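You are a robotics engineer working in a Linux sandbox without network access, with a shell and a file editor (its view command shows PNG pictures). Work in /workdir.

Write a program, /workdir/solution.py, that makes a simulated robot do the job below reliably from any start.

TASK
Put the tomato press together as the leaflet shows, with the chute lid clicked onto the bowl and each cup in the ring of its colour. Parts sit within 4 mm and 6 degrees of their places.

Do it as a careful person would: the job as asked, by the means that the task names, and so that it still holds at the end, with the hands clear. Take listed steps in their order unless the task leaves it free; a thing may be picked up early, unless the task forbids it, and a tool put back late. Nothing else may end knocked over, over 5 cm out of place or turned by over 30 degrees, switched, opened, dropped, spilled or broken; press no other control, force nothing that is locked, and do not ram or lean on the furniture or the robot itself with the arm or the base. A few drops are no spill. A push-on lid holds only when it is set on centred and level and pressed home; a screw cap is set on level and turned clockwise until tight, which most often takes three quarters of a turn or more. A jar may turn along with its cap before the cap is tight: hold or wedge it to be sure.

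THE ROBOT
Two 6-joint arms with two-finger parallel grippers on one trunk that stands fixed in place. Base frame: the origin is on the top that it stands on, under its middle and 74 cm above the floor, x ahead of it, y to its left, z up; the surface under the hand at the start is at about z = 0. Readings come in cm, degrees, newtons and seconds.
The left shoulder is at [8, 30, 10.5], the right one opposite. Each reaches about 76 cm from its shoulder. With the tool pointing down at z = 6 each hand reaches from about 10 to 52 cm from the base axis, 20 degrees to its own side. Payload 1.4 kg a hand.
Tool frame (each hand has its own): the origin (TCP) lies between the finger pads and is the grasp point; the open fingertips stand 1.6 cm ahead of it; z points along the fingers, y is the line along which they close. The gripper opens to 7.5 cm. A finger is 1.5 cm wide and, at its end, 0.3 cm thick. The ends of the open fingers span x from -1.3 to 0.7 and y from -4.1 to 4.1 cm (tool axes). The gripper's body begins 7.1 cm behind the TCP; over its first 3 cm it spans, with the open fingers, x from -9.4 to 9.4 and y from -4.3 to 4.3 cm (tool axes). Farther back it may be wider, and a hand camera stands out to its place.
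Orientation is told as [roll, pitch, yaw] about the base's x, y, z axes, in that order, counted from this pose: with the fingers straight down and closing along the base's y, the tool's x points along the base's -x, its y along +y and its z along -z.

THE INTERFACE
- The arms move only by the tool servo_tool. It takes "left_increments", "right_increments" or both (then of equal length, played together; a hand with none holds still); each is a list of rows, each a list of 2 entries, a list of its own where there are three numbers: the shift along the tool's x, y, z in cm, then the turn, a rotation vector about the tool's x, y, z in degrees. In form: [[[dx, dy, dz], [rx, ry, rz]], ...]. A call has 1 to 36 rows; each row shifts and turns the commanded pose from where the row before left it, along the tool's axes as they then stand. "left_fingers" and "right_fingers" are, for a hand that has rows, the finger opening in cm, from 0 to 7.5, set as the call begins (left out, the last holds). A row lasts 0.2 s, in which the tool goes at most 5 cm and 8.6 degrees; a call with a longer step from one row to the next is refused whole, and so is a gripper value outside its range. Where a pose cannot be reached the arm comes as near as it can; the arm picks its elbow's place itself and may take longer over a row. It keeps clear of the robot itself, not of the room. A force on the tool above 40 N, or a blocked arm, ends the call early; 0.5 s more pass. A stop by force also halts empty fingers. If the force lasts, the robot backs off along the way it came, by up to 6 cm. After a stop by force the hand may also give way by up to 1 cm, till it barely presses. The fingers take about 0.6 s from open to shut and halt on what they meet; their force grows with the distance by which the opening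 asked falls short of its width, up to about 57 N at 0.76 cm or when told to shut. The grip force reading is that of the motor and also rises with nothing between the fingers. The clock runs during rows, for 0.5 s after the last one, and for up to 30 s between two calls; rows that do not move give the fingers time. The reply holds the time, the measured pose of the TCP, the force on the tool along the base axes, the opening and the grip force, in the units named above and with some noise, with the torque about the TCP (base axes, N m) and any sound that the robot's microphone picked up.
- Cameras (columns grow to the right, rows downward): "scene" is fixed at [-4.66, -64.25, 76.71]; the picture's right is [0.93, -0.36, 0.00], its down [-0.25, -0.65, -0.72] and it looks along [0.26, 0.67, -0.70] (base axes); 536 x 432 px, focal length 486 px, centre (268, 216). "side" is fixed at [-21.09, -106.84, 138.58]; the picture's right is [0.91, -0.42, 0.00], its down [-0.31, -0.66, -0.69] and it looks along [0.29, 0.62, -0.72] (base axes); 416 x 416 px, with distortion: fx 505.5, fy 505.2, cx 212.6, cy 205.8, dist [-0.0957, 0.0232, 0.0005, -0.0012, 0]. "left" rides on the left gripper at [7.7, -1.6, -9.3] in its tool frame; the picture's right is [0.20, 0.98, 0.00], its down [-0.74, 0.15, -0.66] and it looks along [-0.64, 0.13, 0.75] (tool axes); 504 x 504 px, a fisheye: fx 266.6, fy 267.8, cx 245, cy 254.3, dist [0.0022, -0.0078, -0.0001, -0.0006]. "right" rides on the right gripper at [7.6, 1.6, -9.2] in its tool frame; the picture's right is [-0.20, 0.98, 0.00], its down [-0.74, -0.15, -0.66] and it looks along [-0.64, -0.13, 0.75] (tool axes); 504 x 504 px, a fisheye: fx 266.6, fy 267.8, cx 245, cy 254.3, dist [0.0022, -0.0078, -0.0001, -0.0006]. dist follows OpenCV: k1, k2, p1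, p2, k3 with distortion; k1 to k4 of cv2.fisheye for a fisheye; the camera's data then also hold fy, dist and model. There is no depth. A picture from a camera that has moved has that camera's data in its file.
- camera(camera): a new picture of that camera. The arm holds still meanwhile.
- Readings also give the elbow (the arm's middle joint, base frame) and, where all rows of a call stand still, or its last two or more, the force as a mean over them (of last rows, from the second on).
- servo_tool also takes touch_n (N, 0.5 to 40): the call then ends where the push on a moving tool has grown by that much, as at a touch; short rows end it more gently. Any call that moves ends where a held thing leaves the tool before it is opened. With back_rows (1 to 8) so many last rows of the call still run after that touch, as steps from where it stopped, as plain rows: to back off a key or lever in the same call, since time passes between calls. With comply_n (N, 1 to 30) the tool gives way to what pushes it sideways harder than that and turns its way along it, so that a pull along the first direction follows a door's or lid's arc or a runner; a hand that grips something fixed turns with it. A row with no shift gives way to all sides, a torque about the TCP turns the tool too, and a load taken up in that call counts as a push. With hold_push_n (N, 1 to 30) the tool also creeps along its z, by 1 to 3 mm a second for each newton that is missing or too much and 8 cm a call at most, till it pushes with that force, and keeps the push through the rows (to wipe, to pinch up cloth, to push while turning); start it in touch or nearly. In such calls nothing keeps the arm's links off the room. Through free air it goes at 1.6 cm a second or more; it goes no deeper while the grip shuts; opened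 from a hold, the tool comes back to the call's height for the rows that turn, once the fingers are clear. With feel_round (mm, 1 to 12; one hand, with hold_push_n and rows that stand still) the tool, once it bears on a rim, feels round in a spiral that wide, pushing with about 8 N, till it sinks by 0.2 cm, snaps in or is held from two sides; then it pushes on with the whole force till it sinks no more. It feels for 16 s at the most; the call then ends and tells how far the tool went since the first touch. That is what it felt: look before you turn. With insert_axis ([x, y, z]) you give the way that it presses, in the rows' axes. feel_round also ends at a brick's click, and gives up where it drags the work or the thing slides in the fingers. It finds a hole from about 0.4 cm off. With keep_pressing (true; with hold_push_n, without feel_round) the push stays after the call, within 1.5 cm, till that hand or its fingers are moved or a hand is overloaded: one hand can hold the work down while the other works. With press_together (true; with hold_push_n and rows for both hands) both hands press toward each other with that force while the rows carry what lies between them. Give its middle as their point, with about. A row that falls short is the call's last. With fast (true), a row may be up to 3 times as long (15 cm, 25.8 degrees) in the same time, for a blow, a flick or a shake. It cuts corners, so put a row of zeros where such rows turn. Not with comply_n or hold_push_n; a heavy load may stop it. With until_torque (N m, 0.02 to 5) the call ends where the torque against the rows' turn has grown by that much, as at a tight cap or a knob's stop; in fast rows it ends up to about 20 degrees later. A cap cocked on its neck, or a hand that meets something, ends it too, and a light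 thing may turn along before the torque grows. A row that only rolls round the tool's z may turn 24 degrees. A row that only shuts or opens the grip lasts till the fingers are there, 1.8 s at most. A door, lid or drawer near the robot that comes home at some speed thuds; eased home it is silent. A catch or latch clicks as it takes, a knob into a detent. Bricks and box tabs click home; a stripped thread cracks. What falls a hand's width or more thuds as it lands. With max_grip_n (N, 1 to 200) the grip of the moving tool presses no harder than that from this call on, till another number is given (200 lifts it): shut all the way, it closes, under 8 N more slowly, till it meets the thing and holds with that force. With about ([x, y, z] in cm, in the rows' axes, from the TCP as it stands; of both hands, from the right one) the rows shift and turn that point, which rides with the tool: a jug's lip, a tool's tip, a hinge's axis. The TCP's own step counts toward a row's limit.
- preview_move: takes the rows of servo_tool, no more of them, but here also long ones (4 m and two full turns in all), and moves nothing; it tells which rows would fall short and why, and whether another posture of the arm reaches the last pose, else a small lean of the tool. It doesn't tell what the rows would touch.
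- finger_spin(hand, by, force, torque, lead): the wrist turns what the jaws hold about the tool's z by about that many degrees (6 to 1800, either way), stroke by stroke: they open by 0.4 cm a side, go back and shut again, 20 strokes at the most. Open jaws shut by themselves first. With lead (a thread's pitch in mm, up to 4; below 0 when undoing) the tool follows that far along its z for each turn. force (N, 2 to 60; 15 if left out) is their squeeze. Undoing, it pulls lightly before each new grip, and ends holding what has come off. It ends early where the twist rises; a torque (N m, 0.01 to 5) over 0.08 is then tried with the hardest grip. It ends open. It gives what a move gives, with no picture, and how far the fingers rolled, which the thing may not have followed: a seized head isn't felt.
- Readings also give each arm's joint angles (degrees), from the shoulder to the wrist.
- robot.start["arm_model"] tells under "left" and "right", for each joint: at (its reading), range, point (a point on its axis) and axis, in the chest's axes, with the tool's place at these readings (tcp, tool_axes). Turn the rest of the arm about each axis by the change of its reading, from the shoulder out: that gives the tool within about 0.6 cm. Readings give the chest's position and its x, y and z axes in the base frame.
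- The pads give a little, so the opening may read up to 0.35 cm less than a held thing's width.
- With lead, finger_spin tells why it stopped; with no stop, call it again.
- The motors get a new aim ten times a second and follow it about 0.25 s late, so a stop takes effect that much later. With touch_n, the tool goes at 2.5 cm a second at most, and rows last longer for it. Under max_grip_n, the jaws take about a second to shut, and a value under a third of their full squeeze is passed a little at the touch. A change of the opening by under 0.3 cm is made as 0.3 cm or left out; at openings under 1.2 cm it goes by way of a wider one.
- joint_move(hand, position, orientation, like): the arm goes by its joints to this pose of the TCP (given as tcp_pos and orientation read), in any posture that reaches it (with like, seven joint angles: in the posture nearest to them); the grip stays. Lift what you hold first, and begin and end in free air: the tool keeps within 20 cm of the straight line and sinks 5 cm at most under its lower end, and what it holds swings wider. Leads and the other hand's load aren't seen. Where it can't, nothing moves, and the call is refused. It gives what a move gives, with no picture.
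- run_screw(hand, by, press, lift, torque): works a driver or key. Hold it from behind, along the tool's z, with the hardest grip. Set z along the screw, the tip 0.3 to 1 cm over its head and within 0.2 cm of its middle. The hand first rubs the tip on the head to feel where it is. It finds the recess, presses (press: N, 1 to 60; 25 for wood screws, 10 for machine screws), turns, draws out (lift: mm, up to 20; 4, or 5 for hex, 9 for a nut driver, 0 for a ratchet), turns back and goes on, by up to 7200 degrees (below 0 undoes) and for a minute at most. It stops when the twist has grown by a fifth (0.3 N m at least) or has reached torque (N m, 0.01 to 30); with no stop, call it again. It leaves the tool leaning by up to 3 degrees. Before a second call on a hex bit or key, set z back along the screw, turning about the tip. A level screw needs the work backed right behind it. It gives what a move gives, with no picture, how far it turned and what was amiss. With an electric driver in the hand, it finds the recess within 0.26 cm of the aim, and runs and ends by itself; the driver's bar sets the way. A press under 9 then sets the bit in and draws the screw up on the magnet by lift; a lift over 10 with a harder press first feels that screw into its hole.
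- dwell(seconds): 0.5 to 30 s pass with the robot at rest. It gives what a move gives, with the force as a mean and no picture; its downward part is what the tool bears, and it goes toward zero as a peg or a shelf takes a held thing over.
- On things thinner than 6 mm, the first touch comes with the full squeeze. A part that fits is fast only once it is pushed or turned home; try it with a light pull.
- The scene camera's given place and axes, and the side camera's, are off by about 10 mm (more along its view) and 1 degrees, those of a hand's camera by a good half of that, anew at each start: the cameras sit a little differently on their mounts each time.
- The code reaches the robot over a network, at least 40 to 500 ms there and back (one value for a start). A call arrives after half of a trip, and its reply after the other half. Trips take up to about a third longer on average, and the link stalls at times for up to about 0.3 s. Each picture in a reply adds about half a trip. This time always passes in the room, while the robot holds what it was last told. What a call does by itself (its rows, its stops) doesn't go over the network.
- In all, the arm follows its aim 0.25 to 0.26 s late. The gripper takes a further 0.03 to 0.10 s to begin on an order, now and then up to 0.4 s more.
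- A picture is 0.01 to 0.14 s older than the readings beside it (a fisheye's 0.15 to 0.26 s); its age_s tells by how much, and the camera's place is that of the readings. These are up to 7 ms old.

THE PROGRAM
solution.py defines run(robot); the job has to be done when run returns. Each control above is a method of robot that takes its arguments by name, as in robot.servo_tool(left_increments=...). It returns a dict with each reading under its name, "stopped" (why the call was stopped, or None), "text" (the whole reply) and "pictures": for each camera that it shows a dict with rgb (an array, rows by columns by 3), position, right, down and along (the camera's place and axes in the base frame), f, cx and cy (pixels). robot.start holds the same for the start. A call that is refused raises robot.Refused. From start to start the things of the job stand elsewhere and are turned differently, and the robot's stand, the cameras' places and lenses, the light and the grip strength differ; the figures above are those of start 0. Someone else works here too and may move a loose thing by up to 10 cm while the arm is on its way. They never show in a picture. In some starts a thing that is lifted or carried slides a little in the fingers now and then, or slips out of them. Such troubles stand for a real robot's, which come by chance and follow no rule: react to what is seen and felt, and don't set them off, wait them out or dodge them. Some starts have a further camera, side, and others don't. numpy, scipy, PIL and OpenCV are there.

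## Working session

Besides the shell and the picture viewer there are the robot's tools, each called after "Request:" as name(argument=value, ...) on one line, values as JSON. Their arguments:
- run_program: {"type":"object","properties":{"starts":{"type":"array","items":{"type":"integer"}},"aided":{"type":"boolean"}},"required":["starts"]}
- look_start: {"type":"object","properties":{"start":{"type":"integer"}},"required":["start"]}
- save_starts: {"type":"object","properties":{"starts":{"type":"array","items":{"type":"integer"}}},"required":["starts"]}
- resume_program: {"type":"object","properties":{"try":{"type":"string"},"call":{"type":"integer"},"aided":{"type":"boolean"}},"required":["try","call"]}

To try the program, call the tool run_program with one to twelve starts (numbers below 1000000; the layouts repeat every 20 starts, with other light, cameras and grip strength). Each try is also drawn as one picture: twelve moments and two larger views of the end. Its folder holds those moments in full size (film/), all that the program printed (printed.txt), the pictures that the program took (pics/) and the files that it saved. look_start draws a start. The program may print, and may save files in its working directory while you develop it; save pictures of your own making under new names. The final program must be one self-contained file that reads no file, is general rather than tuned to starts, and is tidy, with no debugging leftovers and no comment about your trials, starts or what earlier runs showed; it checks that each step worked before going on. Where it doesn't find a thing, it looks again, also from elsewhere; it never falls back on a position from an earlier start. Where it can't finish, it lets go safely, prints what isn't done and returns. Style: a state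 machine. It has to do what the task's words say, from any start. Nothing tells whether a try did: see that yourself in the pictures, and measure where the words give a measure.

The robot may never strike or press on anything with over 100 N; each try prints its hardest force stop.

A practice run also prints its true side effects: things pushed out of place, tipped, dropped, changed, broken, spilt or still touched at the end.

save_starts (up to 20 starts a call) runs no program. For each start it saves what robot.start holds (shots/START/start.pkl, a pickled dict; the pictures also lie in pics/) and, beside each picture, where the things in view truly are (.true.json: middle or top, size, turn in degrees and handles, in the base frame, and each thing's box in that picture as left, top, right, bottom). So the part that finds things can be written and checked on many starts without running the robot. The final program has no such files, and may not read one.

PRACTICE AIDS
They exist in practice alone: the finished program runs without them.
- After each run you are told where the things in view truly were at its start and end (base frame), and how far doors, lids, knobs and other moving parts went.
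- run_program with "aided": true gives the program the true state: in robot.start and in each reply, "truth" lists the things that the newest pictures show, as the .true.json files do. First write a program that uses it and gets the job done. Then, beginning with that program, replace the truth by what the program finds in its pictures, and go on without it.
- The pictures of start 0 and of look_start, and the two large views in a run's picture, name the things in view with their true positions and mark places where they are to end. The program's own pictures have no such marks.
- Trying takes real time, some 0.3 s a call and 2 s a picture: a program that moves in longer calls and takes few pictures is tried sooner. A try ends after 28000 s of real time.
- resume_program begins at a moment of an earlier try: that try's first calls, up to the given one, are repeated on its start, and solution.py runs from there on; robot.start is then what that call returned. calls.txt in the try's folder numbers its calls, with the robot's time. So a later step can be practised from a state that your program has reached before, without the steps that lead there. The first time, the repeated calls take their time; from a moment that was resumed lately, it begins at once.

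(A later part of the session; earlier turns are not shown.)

```bash
cd /workdir; cat src/h_arm.py src/i_plan.py
```

```text
# ---------------------------------------------------------------- moving an arm

ROWS_A_CALL = 36
WIDE_OPEN = 7.5
STIFFNESS = np.array([140.0, 140, 140, 20, 20, 20])  # N cm a degree
# Degrees by which each joint lags: always, by friction, by the hand's weight, by the friction under that weight.
LAG = np.array([[0, 0.36, 0, 0], [0, 0.1, -0.1, 0.85], [0, 0.3, -0.1, 0.5],
                [0.1, 0.66, -1.5, 0.75], [0, 0.58, -1.5, 0.75], [0, 0.52, 0, 0]])


class Stopped(Exception):
    """A move that should have gone through free air did not."""


def camera_pose(picture):
    u, _, vt = np.linalg.svd(np.array([picture[k] for k in ("right", "down", "along")]).T)
    return pose(u @ vt, picture["position"])


class Arm(ArmModel):
    """An arm whose soft joints are led by as much as their friction and their load hold them back."""

    def __init__(self, robot, name, belief):
        super().__init__(name, belief)
        self.robot = robot
        self.read(robot.start)
        self.aim = forward(self.side, self.q)
        self.drawn_mount = inv(self.aim) @ camera_pose(robot.start["pictures"][name])
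        self.lag, self.lag_spread = LAG.copy(), np.tile(sigmas(0.4, 0.1, 0.2, 0.1), (6, 1, 1))
        self.weight, self.weight_at, self.heard = 0.0, np.zeros(3), ""

    def read(self, reply):
        roll, pitch, yaw = reply[self.name + "_orientation"]
        tool = pose(rot_z(yaw) @ rot_y(pitch) @ rot_x(roll) @ TOOL_DOWN, reply[self.name + "_tcp_pos"])
        self.q, self.width = inverse(self.side, tool), reply[self.name + "_gripper_width"]

    def look(self):
        picture = self.robot.camera(camera=self.name)["pictures"][self.name]
        self.q = inverse(self.side, camera_pose(picture) @ inv(self.drawn_mount))
        self.loosen()
        return View(picture)

    def command(self, tools, fingers=None):
        """Sends the aim through these poses, a row or more for each; tells why it stopped, if it did."""
        rows = []
        for tool in tools:
            whole = gap(self.aim, tool)
            count = int(max(norm(whole[:3]) / 4.8, norm(whole[3:]) / 8.3)) + 1
            for left in range(count, 0, -1):
                step = gap(self.aim, blend(self.aim, tool, 1 / left)).round(6)
                rows.append([step[:3].tolist(), step[3:].tolist()])
                self.aim = nudge(self.aim, step)
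        options = {} if fingers is None else {self.name + "_fingers": float(min(fingers, WIDE_OPEN))}
        for k in range(0, len(rows), ROWS_A_CALL):
            reply = self.robot.servo_tool(**{self.name + "_increments": rows[k:k + ROWS_A_CALL]}, **options)
            self.read(reply)
            self.heard += reply["text"].partition("heard:")[2].partition("\n")[0]
            if reply["stopped"] or "out of reach" in reply["text"]:
                self.aim = forward(self.side, self.q)
                self.doubt_lag(0.5)
                return reply["stopped"] or "out of reach"
        return None

    def doubt_lag(self, by):
        self.lag_spread[:, 0, 0] += by ** 2

    def follow(self, postures, free=True, push=0.0, fingers=None):
        """Takes the joints through these readings, a row each, while it pushes down with that force.

        In free air it learns how they lag."""
        postures = np.array(postures)
        steps, senses = np.diff(np.vstack([self.q, postures]), axis=0), [np.zeros(6)]
        for step in steps:
            senses.append(np.clip(senses[-1] + step / 0.12, -1, 1))
        sense, pull = np.array(senses[1:]), weight_pull(self.side, postures) / 30
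        causes = np.stack([np.ones_like(pull), sense, pull, sense * np.abs(pull)], -1)
        load = (push - self.weight) * weight_pull(self.side, postures, self.weight_at) / STIFFNESS
        aims = np.clip(postures + (causes * self.lag).sum(-1) + load, LOW - 1.5, HIGH + 1.5)
        stopped = self.command(forward(self.side, np.r_[aims, aims[-1:]]), fingers)
        if stopped:
            raise Stopped(stopped)
        if free:
            self.doubt_lag(0.05 + 0.004 * np.abs(steps.sum(0)).max())
            self.learn_lag(causes[-1], postures[-1] - self.q, 0.2 + 0.08 * np.abs(steps).max())

    def learn_lag(self, causes, short, noise):
        for k in np.flatnonzero(np.abs(causes[:, 1]) == 1):
            h, P = causes[k], self.lag_spread[k]
            gain = P @ h / (h @ P @ h + noise ** 2)
            self.lag[k] += gain * np.clip(short[k], -1, 1)
            self.lag_spread[k] = P - np.outer(gain, h @ P)

    def travel(self, way, speed=3.0, fingers=None):
        """Goes by the joints through some postures, easing from one to the next."""
        postures, start = [], self.q
        for goal in way:
            s = np.linspace(0, 1, int(1.5 * way_length(self.side, start, goal) / speed) + 3)[1:, None]
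            postures += list(start + (goal - start) * s * s * (3 - 2 * s))
            start = goal
        self.follow(postures, fingers=fingers)
        if np.abs(self.q - way[-1]).max() > 2.5:
            self.align_aim(way[-1])

    def align_aim(self, q):
        """Sets the aim anew, at a posture close by."""
        tool = forward(self.side, q)
        angles = Rotation.from_matrix(tool[:3, :3] @ TOOL_DOWN).as_euler("xyz", degrees=True)
        try:
            self.read(self.robot.joint_move(hand=self.name, position=tool[:3, 3].tolist(),
                                            orientation=angles.tolist(), like=np.insert(q, 2, 0).tolist()))
        except self.robot.Refused as refusal:
            raise Stopped(str(refusal)) from refusal
        self.aim, self.lag[:, 0] = tool, LAG[:, 0]
        self.doubt_lag(0.2)

    def glide(self, *goals, speed=0.6, **options):
        """Takes the tool along straight lines through poses that it is truly to have."""
        tools = [self.world]
        for goal in goals:
            start, way = tools[-1], gap(tools[-1], goal)
            count = int(max(norm(way[:3]), norm(way[3:]) / 3) / speed) + (2 if len(goals) == 1 else 1)
            tools += [blend(start, goal, k / count) for k in range(1, count + 1)]
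        self.follow(self.posture_for(np.array(tools[1:])), **options)

    def settle(self, goal, point, within, tries=4):
        """Glides to a pose, and again until a point that rides with the tool is that close to its place."""
        for _ in range(tries):
            off = apply(self.world, point) - apply(goal, point)
            if norm(off * [1, 1, 0.3]) < within and norm(gap(self.world, goal)[3:]) < 1.2:
                return
            self.glide(goal)

    def set_fingers(self, opening):
        self.command([self.aim], opening)
        self.doubt_lag(0.2)


def way_length(side, a, b):
    """About how far the hand goes between two postures, with its turn counted in."""
    tools = forward(side, np.linspace(a, b, 4))
    return max(norm(np.diff(tools[:, :3, 3], axis=0), axis=1).sum(),
               norm(rotvec(inv(tools[0]) @ tools[-1])) / 1.7, np.abs(a - b).max() / 2)
# ---------------------------------------------------------------- grips and ways

TURNS = np.arange(0, 360, 10)
DROPS = np.array([0, 0.3, 0.5, 0.7, 0.9, 1.1])
UNEASY = np.array([110, np.inf, np.inf, np.inf, 70, 130])
STAND_OFF, HOVER, FAR = 3.5, 2.0, 4.0


@dataclasses.dataclass
class Hold:
    """A way to hold a part."""

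    lip: tuple          # radius and height of the edge that the fingers pass; at radius 0 they take it across
    depth: float        # how far they pass it
    width: float        # of what they hold
    gape: float         # how much wider than that they are opened
    tilts: tuple        # of the tool from the upright
    lean: float = 0     # of the wall that they hold
    shut: float = 0     # the opening asked for to hold it

    def grip(self, turn, side, tilt):
        """The tool's pose in the part's axes, and the way in which it comes off the part."""
        wall = rot_z(turn) @ rot_x(-side * self.lean)
        R = wall @ rot_y(-tilt) @ TOOL_DOWN
        tips = rot_z(turn) @ [0, side * self.lip[0], self.lip[1]]
        tips += wall @ [self.depth / 2 * math.tan(math.radians(tilt - 20)), 0, -self.depth]
        return pose(R, tips - R @ [-0.13, 0, 1.6]), wall[:, 2]


@dataclasses.dataclass
class Step:
    """A step of the leaflet."""

    part: str
    host: str           # what it sits on
    seat: np.ndarray    # its pose in the host's axes
    entry: float        # the height over the seat at which the narrow fit begins
    weight: float
    holds: list
    spares: tuple = ()  # further holds, good only for setting it aside
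    period: int = 10    # it fits its seat at every so many degrees of turn
    play: float = 0     # how far it is turned either way to feel for that fit
    clicks: bool = False
    aside: bool = False  # it is only set down on the table, to be taken anew

    def set_aside(self, base, place, period=10):
        """The step that sets the same part down at a pose on the table."""
        holds = [dataclasses.replace(hold, tilts=(-15, 0, 15, 30, 45)) for hold in (*self.holds, *self.spares)]
        return Step(self.part, "base", inv(base.world) @ place, 0.5, self.weight, holds, period=period, aside=True)


def leaflet_steps(red_side):
    """The steps in their order; red_side is the side of the base (1 or -1) on which the red ring lies."""
    tilts = (10, 20, 30, 40, 50)
    cups = [Step(name, "base", shift(side * RING[0], RING[1], 0.45), 0.85, 0.5,
                 [Hold((3.26, 7.0), 1.6, 0.35, 2.0, (0, 10, 20, 30, 40), lean=3)])
            for name, side in (("red cup", red_side), ("green cup", -red_side))]
    return cups + [
        Step("bowl", "base", shift(0, 0, 9.9), 1.8, 1.6, [Hold((5.33, 6.2), 2.0, 0.4, 2.0, tilts)], period=360, play=5),
        Step("seal", "base", shift(0, 0, 10.4), 1.3, 0.1, [Hold((0, 1.15), 0.75, 4.44, 1.3, (11, 14, 18, 22), shut=4.2)],
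             spares=(Hold((1.83, 1.15), 0.75, 0.7, 1.2, ()),)),
        Step("cage", "bowl", shift(0, 0, 0.5), 5.7, 0.6, [Hold((4.78, 6.38), 1.0, 0.4, 1.8, tilts)], period=60),
        Step("sieve", "bowl", shift(0, 0, 0.5), 1.2, 0.9, [Hold((4.22, 7.6), 1.2, 0.45, 1.8, tilts)]),
        Step("auger", "base", shift(0, 0, 11.75), 2.6, 0.9, [Hold((0, 7.4), 1.9, 1.52, 2.0, tilts)], period=60, play=28),
        Step("lid", "bowl", shift(0, 0, 5.4), 0.9, 1.0, [Hold((0, 8.5), 2.8, 4.86, 2.2, tilts + (60,))], clicks=True),
        Step("funnel", "lid", shift(0, 0, 7.2), 1.3, 0.5, [Hold((5.18, 3.6), 1.8, 0.25, 1.7, (-20, 0, 20, 40), lean=48)]),
        Step("pusher", "lid", shift(0, 0, 4.25), 4.6, 1.0, [Hold((0, 7.9), 2.2, 2.56, 2.0, (30, 40, 50, 60))])]


def tucked(swing):
    """A posture that is high and near the shoulder, with the camera on the table."""
    return np.array([swing, -27, 100, 85, 90, 0], float)


def raised(M, by):
    return shift(0, 0, by) @ M


class Room:
    """What an arm has to keep clear of."""

    def __init__(self, scene, arm, other, other_posture):
        self.scene, self.arm = scene, arm
        self.solids = [(MAST, np.eye(4))] + [([s for s in t.solids if s.drawn or t.name not in TRAYS], t.world)
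                                             for t in scene.known() if t.holder is not arm]
        self.load = [np.pad(apply(t.pose, t.points[::len(t.points) // 150 + 1]), ((0, 0), (0, 1)))
                     for t in scene.known() if t.holder is arm]
        hand = placed(other.true_tool(other_posture), gripper_balls(other.side, WIDE_OPEN))
        self.other = np.r_[self.links(other, other_posture), hand[hand[:, 3] > 0], hand[::7]] + [0, 0, 0, 2]

    @staticmethod
    def links(arm, q):
        frames = link_frames(arm.side, q)
        return np.concatenate([placed(frames[k], balls) for k, balls in LINK_BALLS.items()], -2)

    def gaps(self, q, width, loaded=True):
        """For each posture, the room left to the table, to the other arm and to each thing, up to FAR."""
        hand = np.vstack([gripper_balls(self.arm.side, width), *(self.load if loaded else [])])
        balls = np.concatenate([placed(self.arm.true_tool(q), hand), self.links(self.arm, q)], 1)
        centres, radii = balls[..., :3].reshape(-1, 3), balls[..., 3].ravel()
        near = norm(centres - self.other[:, :3].mean(0), axis=1) < 40
        to_arm = np.full(len(centres), np.inf)
        to_arm[near] = (cdist(centres[near], self.other[:, :3]) - self.other[:, 3]).min(1)
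        gaps = [centres[:, 2] - 0.3, to_arm] + [distance_to(s, M, centres, FAR + radii) for s, M in self.solids]
        return np.minimum((np.array(gaps) - radii).reshape(len(gaps), len(q), -1).min(2), FAR).T

    def strain(self, tools, width, least=0.15):
        """For rows of tool poses, the cost of each pose: it grows near the joints' limits and near things.

        It is infinite for the whole row where one of its poses is out of reach."""
        q = self.arm.posture_for(tools)
        reached = norm((self.arm.true_tool(q) - tools)[..., :3, 3], axis=-1) < 0.1
        slack = np.where(reached, leeway(q), -1)
        cost = 4 * np.exp(-np.maximum(slack, 0) / 5) + (((q - [0, 0, 0, 0, 90, 0]) / UNEASY) ** 2).sum(-1)
        fine = slack.min(1) > 1
        cost[~fine] = np.inf
        if fine.any():
            gaps = self.gaps(q[fine].reshape(-1, 6), width, loaded=False).reshape(fine.sum(), q.shape[1], -1)
            cost[fine] += np.where(gaps.min(2) > least, 5 * np.exp(-gaps / 0.7).sum(2), np.inf)
        return cost

    def detours(self, q, backs=(0, 7)):
        """Postures over this one, and between it and the tucked one."""
        tool, out = forward(self.arm.side, q), [tucked(q[0]), (q + tucked(q[0])) / 2]
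        across = rot_z(-self.arm.side * q[0])[:, 1]
        for rise, back in itertools.product((2.5, 5, 8, 12, 17), backs):
            for pitch in (0, 10, 20, 30, 40):
                higher = pose(rot(-pitch * across) @ tool[:3, :3], tool[:3, 3] + rise * UP - back * np.cross(across, UP))
                if leeway(inverse(self.arm.side, higher)) > 1:
                    out.append(inverse(self.arm.side, higher))
                    break
        return out

    def route(self, goal, width, margin):
        """The postures that lead the arm clear of everything to goal, or None."""
        side, nodes = self.arm.side, [self.arm.q] + self.detours(self.arm.q)
        first = len(nodes)
        nodes += self.detours(goal) + [goal]
        ends = np.array([nodes[0], goal])
        end_gaps, end_places = self.gaps(ends, width), forward(side, ends)[:, :3, 3]

        @functools.cache
        def length(i, j):
            return way_length(side, nodes[i], nodes[j])

        @functools.cache
        def clear(i, j):
            q = np.linspace(nodes[i], nodes[j], int(length(i, j) / 1.5) + 2)
            away = cdist(forward(side, q)[:, :3, 3], end_places)[..., None]
            needed = np.minimum(end_gaps - 0.3 * np.abs(end_gaps) - 0.15 + 0.06 * margin * away, margin).min(1)
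            return all((self.gaps(q[some], width) > needed[some]).all() for some in (np.s_[1::4], np.s_[:]))

        last = len(nodes) - 1
        ways = [(0, last)] + [(0, k, last) for k in range(1, last)]
        ways += [(0, i, j, last) for i in range(1, first) for j in range(first, last)]
        for way in sorted(ways, key=lambda w: sum(length(*leg) + 4 for leg in zip(w, w[1:]))):
            if all(clear(*leg) for leg in sorted(zip(way, way[1:]), key=lambda leg: length(*leg))):
                return [nodes[k] for k in way[1:]]
        return None


@dataclasses.dataclass
class Plan:
    arm: Arm
    hold: Hold
    grip: np.ndarray    # the tool's pose in the part's axes
    away: np.ndarray    # the way off the part, in its axes
    turn: float         # of the part on its seat
    drop: float         # the height over the seat at which it is let go
    cost: float

    def before(self, part, distance):
        """The tool's pose when its fingers are that far off the part."""
        return part.world @ shift(*self.away * (self.hold.depth + distance)) @ self.grip


def seat_of(scene, step):
    return scene.things[step.host].world @ step.seat


def hover_height(scene, step):
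    """How high over its seat a part is clear of all that stands round the seat."""
    part, seat = scene.things[step.part], seat_of(scene, step)[:3, 3]
    points = np.concatenate([apply(t.world, t.points) for t in scene.known() if t is not part])
    under = norm((points - seat)[:, :2], axis=1) < part.foot + 0.3
    return max(points[under, 2].max(initial=0) - seat[2] + 0.3, step.entry) + HOVER


def put_costs(room, step, hold, grips):
    """For tool poses in the seat's axes: what it costs to set the part down so, and from what height it drops."""
    heights = np.r_[DROPS, np.linspace(DROPS[-1], hover_height(room.scene, step), 4)[1:]]
    lifts = np.array([shift(0, 0, h) for h in heights])
    strain = room.strain(seat_of(room.scene, step) @ lifts @ grips[:, None], hold.width + 0.6)
    costs = np.maximum.accumulate(strain[:, ::-1], axis=1)[:, ::-1][:, :len(DROPS)] + 2.5 * DROPS
    return costs.min(1), DROPS[costs.argmin(1)]


def best_plan(room, step, shunned=(), near=None):
    """The grip with which this arm can best take the part where it stands, and set it on its seat.

    Grips like the shunned ones cost more, and so do those far from the tool's pose near."""
    part, best = room.scene.things[step.part], None
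    fits = (TURNS - TURNS[:, None]) % step.period == 0
    for hold in step.holds:
        for tilt, side in itertools.product(hold.tilts, (-1, 1) if hold.lip[0] else (1,)):
            grips, aways = (np.array(v) for v in zip(*(hold.grip(turn, side, tilt) for turn in TURNS)))
            backs = np.array([[shift(*away * d) for d in (0, hold.depth, hold.depth + STAND_OFF)] for away in aways])
            tools = part.world @ backs @ grips[:, None]
            take = room.strain(tools, hold.width + hold.gape).max(1) + abs(tilt - 25) / 40
            for earlier in shunned:
                take += 3 * np.exp(-norm((grips - earlier)[:, :3, :3], axis=(1, 2)) / 0.5)
            if near is not None:
                take += np.minimum(norm((tools[:, -1] - near) * [4, 4, 4, 0.5], axis=(1, 2)), 2.5)
            if take.min() >= (best.cost if best else np.inf):
                continue
            put, drops = put_costs(room, step, hold, grips)
            costs = np.where(fits, take[:, None] + put, np.inf)
            i, j = np.unravel_index(costs.argmin(), costs.shape)
            if costs[i, j] < (best.cost if best else np.inf):
                best = Plan(room.arm, hold, grips[i], aways[i], TURNS[j] - TURNS[i], drops[j], costs[i, j])
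    return best


def plan_as_held(room, step, plan):
    """The plan again, for the way in which the part truly sits in the fingers; None if it can't be set down so."""
    turns = (plan.turn + TURNS)[TURNS % step.period == 0]
    put, drops = put_costs(room, step, plan.hold, spin(2, turns) @ inv(room.scene.things[step.part].pose))
    put += np.minimum(np.abs(wrap(turns - plan.turn)) / 20, 1.5)
    k = put.argmin()
    return dataclasses.replace(plan, turn=turns[k], drop=drops[k]) if np.isfinite(put[k]) else None


def free_places(scene, part, count):
    """Level, roomy places among the things, and at a handy distance from a shoulder, for a part to stand on."""
    things = [t for t in scene.known() if t is not part]
    bounds = ConvexHull(np.concatenate([apply(t.world, t.points)[:, :2] for t in things])).equations
    places = TABLE[::37]
    places = places[(places @ bounds[:, :2].T + bounds[:, 2]).max(1) < -part.foot]
    places = np.c_[places, np.zeros(len(places))]
    for tray in (t for t in things if t.name in TRAYS):
        places[np.abs(apply(inv(tray.world), places))[:, :2].max(1) < tray.foot, 2] = part.stands_at
    R = rot_z(heading(scene.base.world[:, 0]))
    outline = part.points[::len(part.points) // 80 + 1] @ R.T
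    points = (places[:, None] + outline).reshape(-1, 3)
    rooms = [distance_to([s for s in t.solids if s.drawn], t.world, points, 3).reshape(len(places), -1).min(1)
             + 1.5 * (t.name in TRAYS) for t in things]
    rooms = np.min(rooms, axis=0)
    to_shoulders = cdist(places[:, :2], [(6, 30), (6, -30)])
    worth = rooms - np.abs(to_shoulders - 36).min(1) / 6 - np.maximum(to_shoulders.max(1) - 55, 0) / 15
    chosen = []
    for k in np.argsort(-worth):
        if rooms[k] > 2 and len(chosen) < count and all(norm(places[k] - p) > 8 for p in chosen):
            chosen.append(places[k])
    return [pose(R, p) for p in chosen]
```

```bash
cd /workdir; cat src/f_belief.py src/g_scene.py src/d_parts.py
```

```text
# ---------------------------------------------------------------- what is known of the arms and the things

FIT_FLOOR = sigmas(0.03, 0.03, 0.03, 0.15, 0.15, 0.15)
SLACK = sigmas(0.09, 0.09, 0.1, 0.25, 0.3, 0.25)
JOINTS, SAG, ROOT, FLANGE, PLAY, MOUNT = (slice(a, a + 6) for a in range(0, 36, 6))
ARM_SPREAD = np.r_[[1.0, 1.0, 1.2, 2.0, 2.0, 1.5], [1e-4, 0.02, 0.03, 0.08, 0.1, 1e-4], [0.6, 0.6, 0.3, 0.5, 0.5, 0.3],
                   [0.25, 0.25, 0.25, 0.8, 0.8, 0.8], np.sqrt(np.diag(SLACK)), [0.4, 0.4, 0.9, 0.5, 0.5, 0.5]]


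class Belief:
    """A Kalman filter over small corrections to its members, each of which takes its own in by correct()."""

    def __init__(self):
        self.cov, self.rows = np.zeros((0, 0)), {}

    def reset(self, member, spread):
        """From now on the member is known within this covariance, whatever is known of the others."""
        if member not in self.rows:
            self.rows[member] = len(self.cov) + np.arange(len(spread))
            self.cov = np.pad(self.cov, (0, len(spread)))
        self.fade(self.rows[member], 0.0, spread)

    def fade(self, rows, kept, added):
        self.cov[rows] *= kept
        self.cov[:, rows] *= kept
        self.cov[np.ix_(rows, rows)] += added

    def turn(self, thing, angle, doubt):
        """Turns a thing about its axis; its turn is then known within doubt."""
        rows, J = self.rows[thing], np.kron(np.eye(2), rot_z(-angle))
        thing.pose = thing.pose @ pose(rot_z(angle))
        self.cov[rows] = J @ self.cov[rows]
        self.cov[:, rows] = self.cov[:, rows] @ J.T
        self.fade(rows[5:], 0.0, doubt ** 2)

    def matrix(self, terms):
        H = np.zeros((6, len(self.cov)))
        for member, part in terms:
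            H[:, self.rows[member]] += part
        return H

    def spread(self, terms):
        """The covariance of a sum of the members' corrections, each times its matrix."""
        H = self.matrix(terms)
        return H @ self.cov @ H.T + 1e-6 * np.eye(6)

    def learn(self, terms, expected, fit, floor=FIT_FLOOR):
        """Takes in a fit of a pose that was expected elsewhere, and whose nudge the terms make up."""
        H = self.matrix(terms)
        shared = self.cov @ H.T
        gain = shared @ inv(np.eye(6) + fit.info @ (H @ shared + floor))
        correction = gain @ (fit.info @ gap(expected, fit.pose) + fit.pull)
        self.cov -= gain @ fit.info @ shared.T
        self.cov = (self.cov + self.cov.T) / 2
        for member, rows in self.rows.items():
            member.correct(correction[rows])


class ArmModel:
    """Where a tool and its camera truly are at given readings of the joints."""

    def __init__(self, name, belief):
        self.name, self.side, self.belief = name, SIDES[name], belief
        self.errors = np.zeros(len(ARM_SPREAD))
        belief.reset(self, sigmas(*ARM_SPREAD))
        s = self.side
        along = unit([-0.643, 0.1335 * s, 0.7542])
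        right = unit(np.cross([-0.7385, 0.153 * s, -0.6565], along))
        self.drawn_mount = pose(np.array([right, np.cross(along, right), along]).T, (7.72, -1.58 * s, -9.3))
        self.root = shift(6, 30 * s, 0)
        self.q, self.width, self.seen_at = np.zeros(6), 7.5, np.zeros(6)

    def correct(self, change):
        self.errors += change

    def true_tool(self, q):
        e = self.errors
        tool = forward(self.side, q + e[JOINTS] + e[SAG] * weight_pull(self.side, q))
        return nudge(nudge(self.root, e[ROOT]) @ inv(self.root) @ tool, e[FLANGE] + e[PLAY])

    def posture_for(self, tool):
        """The readings at which the tool truly has this pose."""
        q = inverse(self.side, tool)
        for _ in range(3):
            q = inverse(self.side, forward(self.side, q) @ inv(self.true_tool(q)) @ tool)
        return q

    @property
    def world(self):
        return self.true_tool(self.q)

    @property
    def mount(self):
        return nudge(self.drawn_mount, self.errors[MOUNT])

    @property
    def camera(self):
        return self.world @ self.mount

    def terms(self, M):
        """How the errors of the model move a pose M that rides with the tool."""
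        J, pull, tool = jacobian(self.side, self.q), weight_pull(self.side, self.q), self.world
        moves = np.c_[J, J * pull, carried(self.root, tool), np.eye(6), np.eye(6), np.zeros((6, 6))]
        return [(self, carried(tool, M) @ moves)]

    def mount_terms(self, M):
        """How the error of the camera's mount moves what is seen at pose M in its axes."""
        return [(self, np.c_[np.zeros((6, 30)), -carried(np.eye(4), M)])]

    def loosen(self):
        """Forgets as much of the joints' play as they may have changed it by since the last picture."""
        kept = 0.85 * math.exp(-norm(self.q - self.seen_at) / 40)
        self.errors[PLAY] *= kept
        self.belief.fade(self.belief.rows[self][PLAY], kept, (1 - kept ** 2) * SLACK)
        self.seen_at = self.q


class Thing:
    """A thing of the job. Its pose is told in the axes of its holder: the table (None), the base or an arm.

    order is the number of turns about its axis that leave it looking the same, or 0 if it is round."""

    def __init__(self, name, solids, colour, order=0):
        self.name, self.shape, self.solids, self.colour, self.order = name, solids, solids, colour, order
        self.pose, self.holder = None, None
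        self.points, self.normals = skin_of(solids, 1.2)
        self.radius = np.hypot(*self.points[:, :2].T).max()
        self.height = self.points[:, 2].max()
        self.foot = np.abs(self.points[:, :2]).max(0).min()
        self.body = [s for s in solids if isinstance(s, Lathe) and not s.frame[:3, 3].any()]
        self.features = [s for s in solids if s not in self.body and self.radius < 12]
        self.turn_proof = 0
        self.stands_at = 0.3 if self.radius < 12 else 0
        self.floor = FIT_FLOOR * (100 if self.height < 2 < 12 < self.radius else 1)

    def correct(self, change):
        if self.pose is not None:
            self.pose = nudge(self.pose, change)

    def squash(self, direction, share):
        """Makes a soft ring narrower by that share along a direction in its axes, and longer across it."""
        turn = pose(rot_z(heading(direction)))
        self.solids = [copy.copy(solid) for solid in self.shape]
        for solid in self.solids:
            solid.frame = turn @ np.diag([1 - share, 1 + 0.9 * share, 1, 1]) @ turn.T @ solid.frame

    @property
    def world(self):
        return self.pose if self.holder is None else self.holder.world @ self.pose

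    def terms(self, M):
        """How the errors of this thing and of its holder move a pose M that rides with it."""
        return [(self, carried(self.world, M))] + ([] if self.holder is None else self.holder.terms(M))
# ---------------------------------------------------------------- finding and following the things

#        name: shape, order, colour (mean and spread of brightness, red over green, yellow over blue)
LOOKS = {
    "green cup": (cup_shape, 0, ((3.8, -0.6, 0.28), (0.5, 0.2, 0.12))),
    "red cup": (cup_shape, 0, ((3.7, 1.2, 0.72), (0.6, 0.35, 0.25))),
    "base": (base_shape, 1, ((4.75, 0.03, 0.13), (0.4, 0.04, 0.04))),
    "bowl": (bowl_shape, 1, ((4.4, -0.07, -0.035), (0.3, 0.04, 0.04))),
    "funnel": (funnel_shape, 0, ((4.1, 0.95, 0.57), (0.4, 0.27, 0.18))),
    "lid": (lid_shape, 0, ((4.7, -0.045, -0.025), (0.3, 0.04, 0.04))),
    "sieve": (sieve_shape, 0, ((4.25, -0.04, 0.01), (0.45, 0.06, 0.05))),
    "cage": (cage_shape, 6, ((4.75, 0.03, 0.13), (0.35, 0.05, 0.04))),
    "pusher": (pusher_shape, 0, ((3.5, -0.03, -0.01), (0.3, 0.07, 0.05))),
    "auger": (auger_shape, 2, ((3.85, 0.31, 0.45), (0.35, 0.08, 0.16))),
    "seal": (seal_shape, 0, ((4.0, -0.48, -0.66), (0.45, 0.12, 0.16))),
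    "green tray": (tray_shape, 2, ((4.4, -0.18, 0.045), (0.3, 0.04, 0.04))),
    "white tray": (tray_shape, 2, ((4.9, 0.04, 0.06), (0.35, 0.04, 0.04))),
}
TRAYS = ("green tray", "white tray")
TABLE = np.stack(np.meshgrid(np.arange(-4, 60, 0.6), np.arange(-85, 85, 0.6)), -1).reshape(-1, 2)
MAST = [Lathe([(0, 0), (5.2, 0), (5.2, 5), (0, 5)], drawn=False),
        Lathe([(0, 0), (3, 0), (3, 90), (0, 90)], pose(rot_y(-12), (0, 0, 4)), drawn=False)]
STANDING = sigmas(0.7, 0.7, 0.2, 0.15, 0.15, 5)
GOOD_FIT, FAIR_FIT, LEAST_EDGES = 0.6, 0.5, 14


def visible(view, points, blockers):
    """Those of the points, in the camera's axes, that the picture shows."""
    points = points[view.usable[view.index(view.project(points))] > 0]
    for solids, at in blockers:
        points = points[first_hit(solids, at, np.zeros(3), points) > 1]
    return points


def colour_share(view, thing, M, blockers):
    """How well the colour goes with the thing where it would show at pose M, and what share of it would."""
    step = len(thing.points) // 200 + 1
    points, normals = apply(M, thing.points[::step]), thing.normals[::step] @ M[:3, :3].T
    points = (points + 0.05 * normals)[(unit(-points) * normals).sum(1) > 0.2]
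    points = points[first_hit(thing.shape, M, np.zeros(3), points) > 1]
    shown = visible(view, points, blockers)
    likeness = view.likeness(thing.colour)[view.index(view.project(shown))]
    return likeness.sum() / max(len(shown), 1), len(shown) / max(len(points), 1)


class Hunt:
    """A search of the whole table, in one picture, for a thing that stands upright on it."""

    def __init__(self, view, camera, thing, blockers):
        self.view, self.thing, self.eye, self.to_camera = view, thing, camera[:3, 3], inv(camera)
        self.rng, self.outlines = np.random.default_rng(0), {}
        self.free = view.usable.copy()
        for solid in blockers[0][0]:
            corners = view.project(apply(blockers[0][1], solid.points))
            cv2.fillConvexPoly(self.free, cv2.convexHull(corners.astype(np.int32)), 0)
        self.likeness = view.likeness(thing.colour) * self.free

    def bearing(self, places):
        return np.degrees(np.arctan2(self.eye[1] - places[:, 1], self.eye[0] - places[:, 0]))

    def pixels(self, places, points):
        """Where these points of the thing would show, for each of its places (x, y, turn)."""
        M = spin(2, places[:, 2])
        M[:, :2, 3], M[:, 2, 3] = places[:, :2], self.thing.stands_at
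        M = (self.to_camera @ M).astype(np.float32)
        return self.view.project(points.astype(np.float32) @ M[:, :3, :3].swapaxes(1, 2) + M[:, None, :3, 3])

    def colour(self, places, count):
        points = self.thing.points[np.linspace(0, len(self.thing.points) - 1, count).astype(int)]
        at = self.view.index(self.pixels(places, points))
        return self.likeness[at].sum(1) / np.maximum(self.free[at].sum(1), 0.5 * count)

    def outline(self, far, bearing):
        """Edge points, and points just beyond them, as they show from that far and that side."""
        if (far, bearing) not in self.outlines:
            eye = rot_z(bearing) @ [far, 0, self.eye[2]]
            p, t, n, there, _ = all_edges(self.thing.shape, eye)
            k = np.flatnonzero(there)
            k = k[::len(k) // 250 + 1]
            k = k[first_hit(self.thing.shape, np.eye(4), eye, p[k] + 0.04 * n[k] - eye) > 1]
            k = k[np.linspace(0, len(k) - 1, 70).astype(int)]
            self.outlines[far, bearing] = np.stack([p[k], p[k] + 0.05 * t[k]])
        return self.outlines[far, bearing]

    def edges(self, places, level):
        far = 8 * np.rint(norm(places[:, :2] - self.eye[:2], axis=1) / 8) + 0.1
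        bearing = 30 * np.rint((self.bearing(places) - places[:, 2]) % (360 / (self.thing.order or 360)) / 30)
        keys, which = np.unique(np.c_[far, bearing], axis=0, return_inverse=True)
        value = np.zeros(len(places))
        for k, key in enumerate(keys):
            at, beyond = (self.pixels(places[which == k], p) for p in self.outline(*key))
            index = self.view.index(at)
            seen = self.view.edge_maps()[level][(bin_of((beyond - at)[..., ::-1] * [-1, 1]), *index)]
            value[which == k] = (seen * self.free[index]).sum(1) / np.maximum(self.free[index].sum(1), 45)
        return value * BLURS[level]

    def turned(self, places):
        """The places with their turns brought into one period; a round thing faces the eye."""
        order, bearing = self.thing.order, self.bearing(places)
        places[:, 2] = bearing - ((bearing - places[:, 2]) % (360 / order) if order else 0)
        return places

    def best_places(self, allowed, count):
        places = self.turned(np.c_[allowed, self.rng.uniform(0, 360, len(allowed))])
        places = places[self.colour(places, 12) > 0.25]
        places = places[self.rng.permutation(len(places))[:4000]]
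        lever = np.array([1, 1, math.radians(self.thing.radius) if self.thing.order else 0])
        for level, step in ((0, 0.1 * self.thing.radius), (0, 0.05 * self.thing.radius), (1, 0.2), (1, 0)):
            if not len(places):
                return []
            value = self.edges(places, level) + 0.5 * self.colour(places, 40)
            order, kept = np.argsort(-value)[:500], []
            while len(order) and len(kept) < (24 if step > 0.2 else 8 if step else count):
                kept.append(places[order[0]])
                order = order[norm((places[order] - kept[-1]) * lever, axis=1) > max(2 * step, 1.0)]
            places = np.array(kept)
            if step:
                more = np.repeat(places, 50, 0) + self.rng.normal(size=(50 * len(kept), 3)) * step / (lever + 1e-9)
                places = self.turned(np.r_[places, more])
        return [pose(rot_z(a), (x, y, self.thing.stands_at)) for x, y, a in places]


class Scene:
    """All that the hands' cameras have told of the things."""

    def __init__(self, belief):
        self.belief = belief
        self.things = {name: Thing(name, shape(), colour, order) for name, (shape, order, colour) in LOOKS.items()}
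        self.base, self.red_side = self.things["base"], 0.0

    def known(self):
        return [thing for thing in self.things.values() if thing.pose is not None]

    def put(self, thing, holder, world, spread):
        """The thing now rides with this holder, at that pose within that covariance."""
        thing.holder, thing.pose = holder, world if holder is None else inv(holder.world) @ world
        thing.solids = thing.shape
        self.belief.reset(thing, spread)

    def doubt(self, thing, spread):
        self.belief.fade(self.belief.rows[thing], 1.0, spread)

    def blockers(self, arm, thing):
        to_camera = inv(arm.camera)
        return [(finger_shape(round(arm.width, 1)), inv(arm.mount))] + [
            (other.solids, to_camera @ other.world) for other in self.known() if other is not thing]

    @staticmethod
    def sight(arm, world):
        """A pose in the camera's axes, and the terms of the error that the arm adds to it."""
        M = inv(arm.camera) @ world
        return M, [(member, -J) for member, J in arm.terms(world)] + arm.mount_terms(M)

    def fit_fingers(self, arm, view):
        M = inv(arm.mount)
        terms = arm.mount_terms(M)
        fit = locate(view, finger_shape(round(arm.width, 2)), M, self.belief.spread(terms), tries=5)
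        if fit.score > GOOD_FIT:
            self.belief.learn(terms, M, fit)

    def follow(self, arm, view, thing, doubt=None):
        """Fits a known thing to a picture: True if it is there, False if not, None if the picture can't tell.

        With a doubt, the thing may have moved by that covariance since it was last seen."""
        (M, terms), blockers = self.sight(arm, thing.world), self.blockers(arm, thing)
        terms += thing.terms(thing.world)
        spread = self.belief.spread(terms) + FIT_FLOOR
        fit = locate(view, thing.solids, M, spread, blockers)
        if doubt is not None and fit.score < 0.7:
            moved = locate(view, thing.solids, M, spread + doubt, blockers, tries=5)
            if moved.score > max(fit.score + 0.08, FAIR_FIT) and moved.count > LEAST_EDGES:
                self.doubt(thing, doubt)
                fit = moved
        return self.accept(arm, view, thing, fit, thing.floor)

    def accept(self, arm, view, thing, fit, floor):
        if fit.count < LEAST_EDGES:
            return None
        if fit.score < FAIR_FIT:
            return False
        M, terms = self.sight(arm, thing.world)
        self.belief.learn(terms + thing.terms(thing.world), M, fit, floor)
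        if thing is self.base:
            self.read_rings(arm, view)
        else:
            self.find_turn(arm, view, thing)
        return True

    def find(self, arm, view, thing, within=np.inf):
        """Looks for a thing all over the table, or that near its last place; tells whether it was found."""
        places = self.open_places(thing)
        if within < np.inf:
            places = places[norm(places - thing.world[:2, 3], axis=1) < within]
        blockers, found = self.blockers(arm, thing), []
        standing = STANDING * (np.diag([1, 1, 0.01, 1, 1, 1]) if thing.stands_at == 0 else 1)
        for world in Hunt(view, arm.camera, thing, blockers).best_places(places, 3):
            M, terms = self.sight(arm, world)
            fit = locate(view, thing.shape, M, self.belief.spread(terms) + standing, blockers, swarm=600)
            found.append((fit, *colour_share(view, thing, fit.pose, blockers), world))
        if not found:
            return False
        fit, colour, share, world = max(found, key=lambda f: f[0].score + 0.3 * f[1])
        if fit.score < GOOD_FIT or colour < 0.55 or fit.count < 30 or (share < 0.6 and fit.count < 170):
            return False
        self.put(thing, None, world, standing)
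        thing.turn_proof = 0
        return self.accept(arm, view, thing, fit, thing.floor + sigmas(0, 0, 0, 0, 0, 5))

    def open_places(self, thing):
        """The places on the table where the thing could stand."""
        places = TABLE[norm(TABLE, axis=1) > 4 + thing.foot]
        for other in self.known():
            if other is not thing and other.holder is None and (other.name in TRAYS) == (thing.name in TRAYS):
                places = places[norm(places - other.pose[:2, 3], axis=1) > 0.8 * (thing.foot + other.foot)]
        return places

    def find_turn(self, arm, view, thing):
        """Tries every turn of a nearly round thing about its axis, unless an earlier picture has settled it."""
        if not thing.features or thing.turn_proof > 6 or thing.holder is not None:
            return
        M = inv(arm.camera) @ thing.world
        blockers = self.blockers(arm, thing) + [(thing.body, M)]
        turns, merits = np.arange(0, 360 / thing.order, 3), []
        for turn in turns:
            o = Outline(view, thing.features, M @ pose(rot_z(turn)), blockers)
            merits.append((view.agreement(o.pixels, o.normals, 1.5) - 0.35) @ o.weight if len(o.ids) else 0)
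        merits, best = np.array(merits), turns[np.argmax(merits)]
        proof = merits.max() - merits[np.abs(wrap((turns - best) * thing.order)) > 25].max()
        if proof > thing.turn_proof:
            thing.turn_proof = proof
            self.belief.turn(thing, wrap(best * thing.order) / thing.order, 3)

    def read_rings(self, arm, view):
        """Gathers on which side of the base the red ring lies: it is the redder one."""
        circle = Lathe.revolve([[3.7, 0.05]], np.linspace(0, 2 * np.pi, 40))
        for side in (-1, 1):
            points = apply(inv(arm.camera) @ self.base.world, circle + RING * [side, 1, 1])
            points = visible(view, points, self.blockers(arm, None))
            self.red_side += side * view.tints[view.index(view.project(points))][:, 1].sum()
# ---------------------------------------------------------------- the things of the job
# Each has its origin in the middle of its foot. The base has its own on the shaft's axis, y toward the posts.

RING = np.array([5.77, -9.43, 1.26])


def base_shape():
    housing = [(0, 1.26), (6.49, 1.26), (5.92, 8.86), (5.55, 9.9), (1.38, 9.9), (1.38, 11.5), (1.18, 11.72),
               (0.63, 11.72), (0.63, 14.34), (0.27, 15.0), (0, 15.0)]
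    solids = [Lathe(housing, soft=(2, 5, 6)),
              prism([(x, y - 3.0) for x, y in rounded(10.55, 11.05, 3.14, 4)], (0.45, 1.26))]
    for s in (-1, 1):
        solids += [disc(r, pose(None, RING * [s, 1, 1])) for r in (3.9, 3.49, 3.23)]
        solids.append(box((0.74 * s, 1.69 * s), (5.93, 7.59), (9.92, 11.68)))
    return solids + [box((-1.7, 1.7), (5.5, 7.6), (1.26, 9.9), drawn=False)]


def cup_shape():
    return [Lathe([(0, 0), (2.88, 0), (3.03, 0.15), (3.36, 7.0), (3.16, 7.0), (2.86, 0.33), (0, 0.33)], soft=(1, 2))]


def bowl_shape():
    wall = [(1.46, 0), (5.27, 0), (5.5, 0.23), (5.5, 6.2), (5.15, 6.2), (5.15, 0.5), (1.46, 0.5)]
    spouts = [Lathe([(0, 0), (0.66, 0), (0.66, 3.73), (0, 3.73)],
                    pose(rot_z(a)) @ pose(rot_y(100.3), (5.4, 0, 1.75)), soft=(1,)) for a in (-122, -58)]
    return [Lathe(wall, soft=(1, 2)), *spouts, box((-0.55, 0.55), (5.45, 7.2), (0.2, 1.5))]


def seal_shape():
    return [Lathe([(1.45, 0), (2.22, 0), (2.2, 0.8), (1.99, 1.15), (1.45, 1.15)], soft=(2,))]


def cage_shape():
    rings = [Lathe([(4.58, 5.56), (4.97, 5.56), (4.97, 6.38), (4.58, 6.38)]),
             Lathe([(3.97, 0), (5.07, 0), (5.07, 0.47), (3.97, 0.47)])]
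    return rings + [box((4.56, 4.89), (-0.38, 0.38), (0.47, 5.56), pose(rot_z(a))) for a in range(0, 360, 60)]


def sieve_shape():
    return [Lathe([(2.47, 0), (3.08, 0), (3.08, 0.42), (3.41, 0.42), (4.38, 6.65), (4.43, 6.65), (4.43, 7.6),
                   (4.01, 7.6), (4.01, 6.65), (3.08, 0.43), (2.47, 0.43)], soft=(4, 5))]


def auger_shape():
    core = [(0, 0), (2.42, 0), (2.41, 3.0), (1.71, 4.62), (0.76, 4.99), (0.76, 7.3), (0.66, 7.4), (0, 7.4)]
    flights = [Rib(helix([(2.62, 0.6), (2.61, 3.0), (2.02, 4.18)], a - 418, a), 0.27) for a in (107, 287)]
    return [Lathe(core, soft=(2, 5)), *flights]


def lid_shape():
    return [Lathe([(5.53, 0), (5.8, 0), (5.78, 3.03), (5.46, 3.45), (2.43, 3.45), (2.43, 8.5), (2.03, 8.5),
                   (2.03, 3.1), (5.53, 2.8)], hard=(2, 3))]


def funnel_shape():
    return [Lathe([(2.55, 0), (2.85, 0), (2.85, 1.33), (5.38, 3.6), (4.98, 3.6), (2.81, 1.58), (2.12, 1.58),
                   (2.12, 1.28), (2.55, 1.28)])]


def pusher_shape():
    return [Lathe([(0, 0), (1.62, 0), (1.92, 0.3), (1.92, 4.59), (2.53, 4.59), (2.53, 4.99), (1.28, 4.99),
                   (1.28, 7.66), (1.04, 7.9), (0, 7.9)], soft=(1, 2, 7, 8))]


def tray_shape():
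    outer, inner = rounded(15.5, 15.0, 1.6, 1), rounded(15.05, 14.55, 1.3, 1)
    rim = [prism([outer[k - 1], outer[k], inner[k], inner[k - 1]], (0.2, 1.2)) for k in range(len(outer))]
    return rim + [box((-14.6, 14.6), (-14.1, 14.1), (0, 0.3), drawn=False)]


@functools.lru_cache(64)
def finger_shape(width):
    """The gripper in tool axes at this opening; only the fingers' long edges and tips are drawn."""
    solids = [box((-9, 0.1), (-4.6, 4.6), (-20, -6.3), drawn=False)]
    for s in (-1, 1):
        tip, kink, knee = ([(x, s * (width / 2 + y), z) for x in xs for y in ys] for xs, ys, z in FINGER)
        for piece in (Hull(tip + kink), Hull(kink + knee)):
            piece.keep_edges((np.abs(piece.tangents[:, 2]) > 0.1) | (piece.points[:, 2] > 1))
            solids.append(piece)
        solids.append(box((-6, 0.7), (s * (width / 2 + 0.2), s * (width / 2 + 2.3)), (-7.5, -4.86), drawn=False))
    return solids


FINGER = (((0.48, -0.74), (0, 0.25), 1.6), ((0.65, -3.12), (0.07, 0.64), -1.25), ((0.7, -6.0), (0.23, 2.09), -4.85))
```

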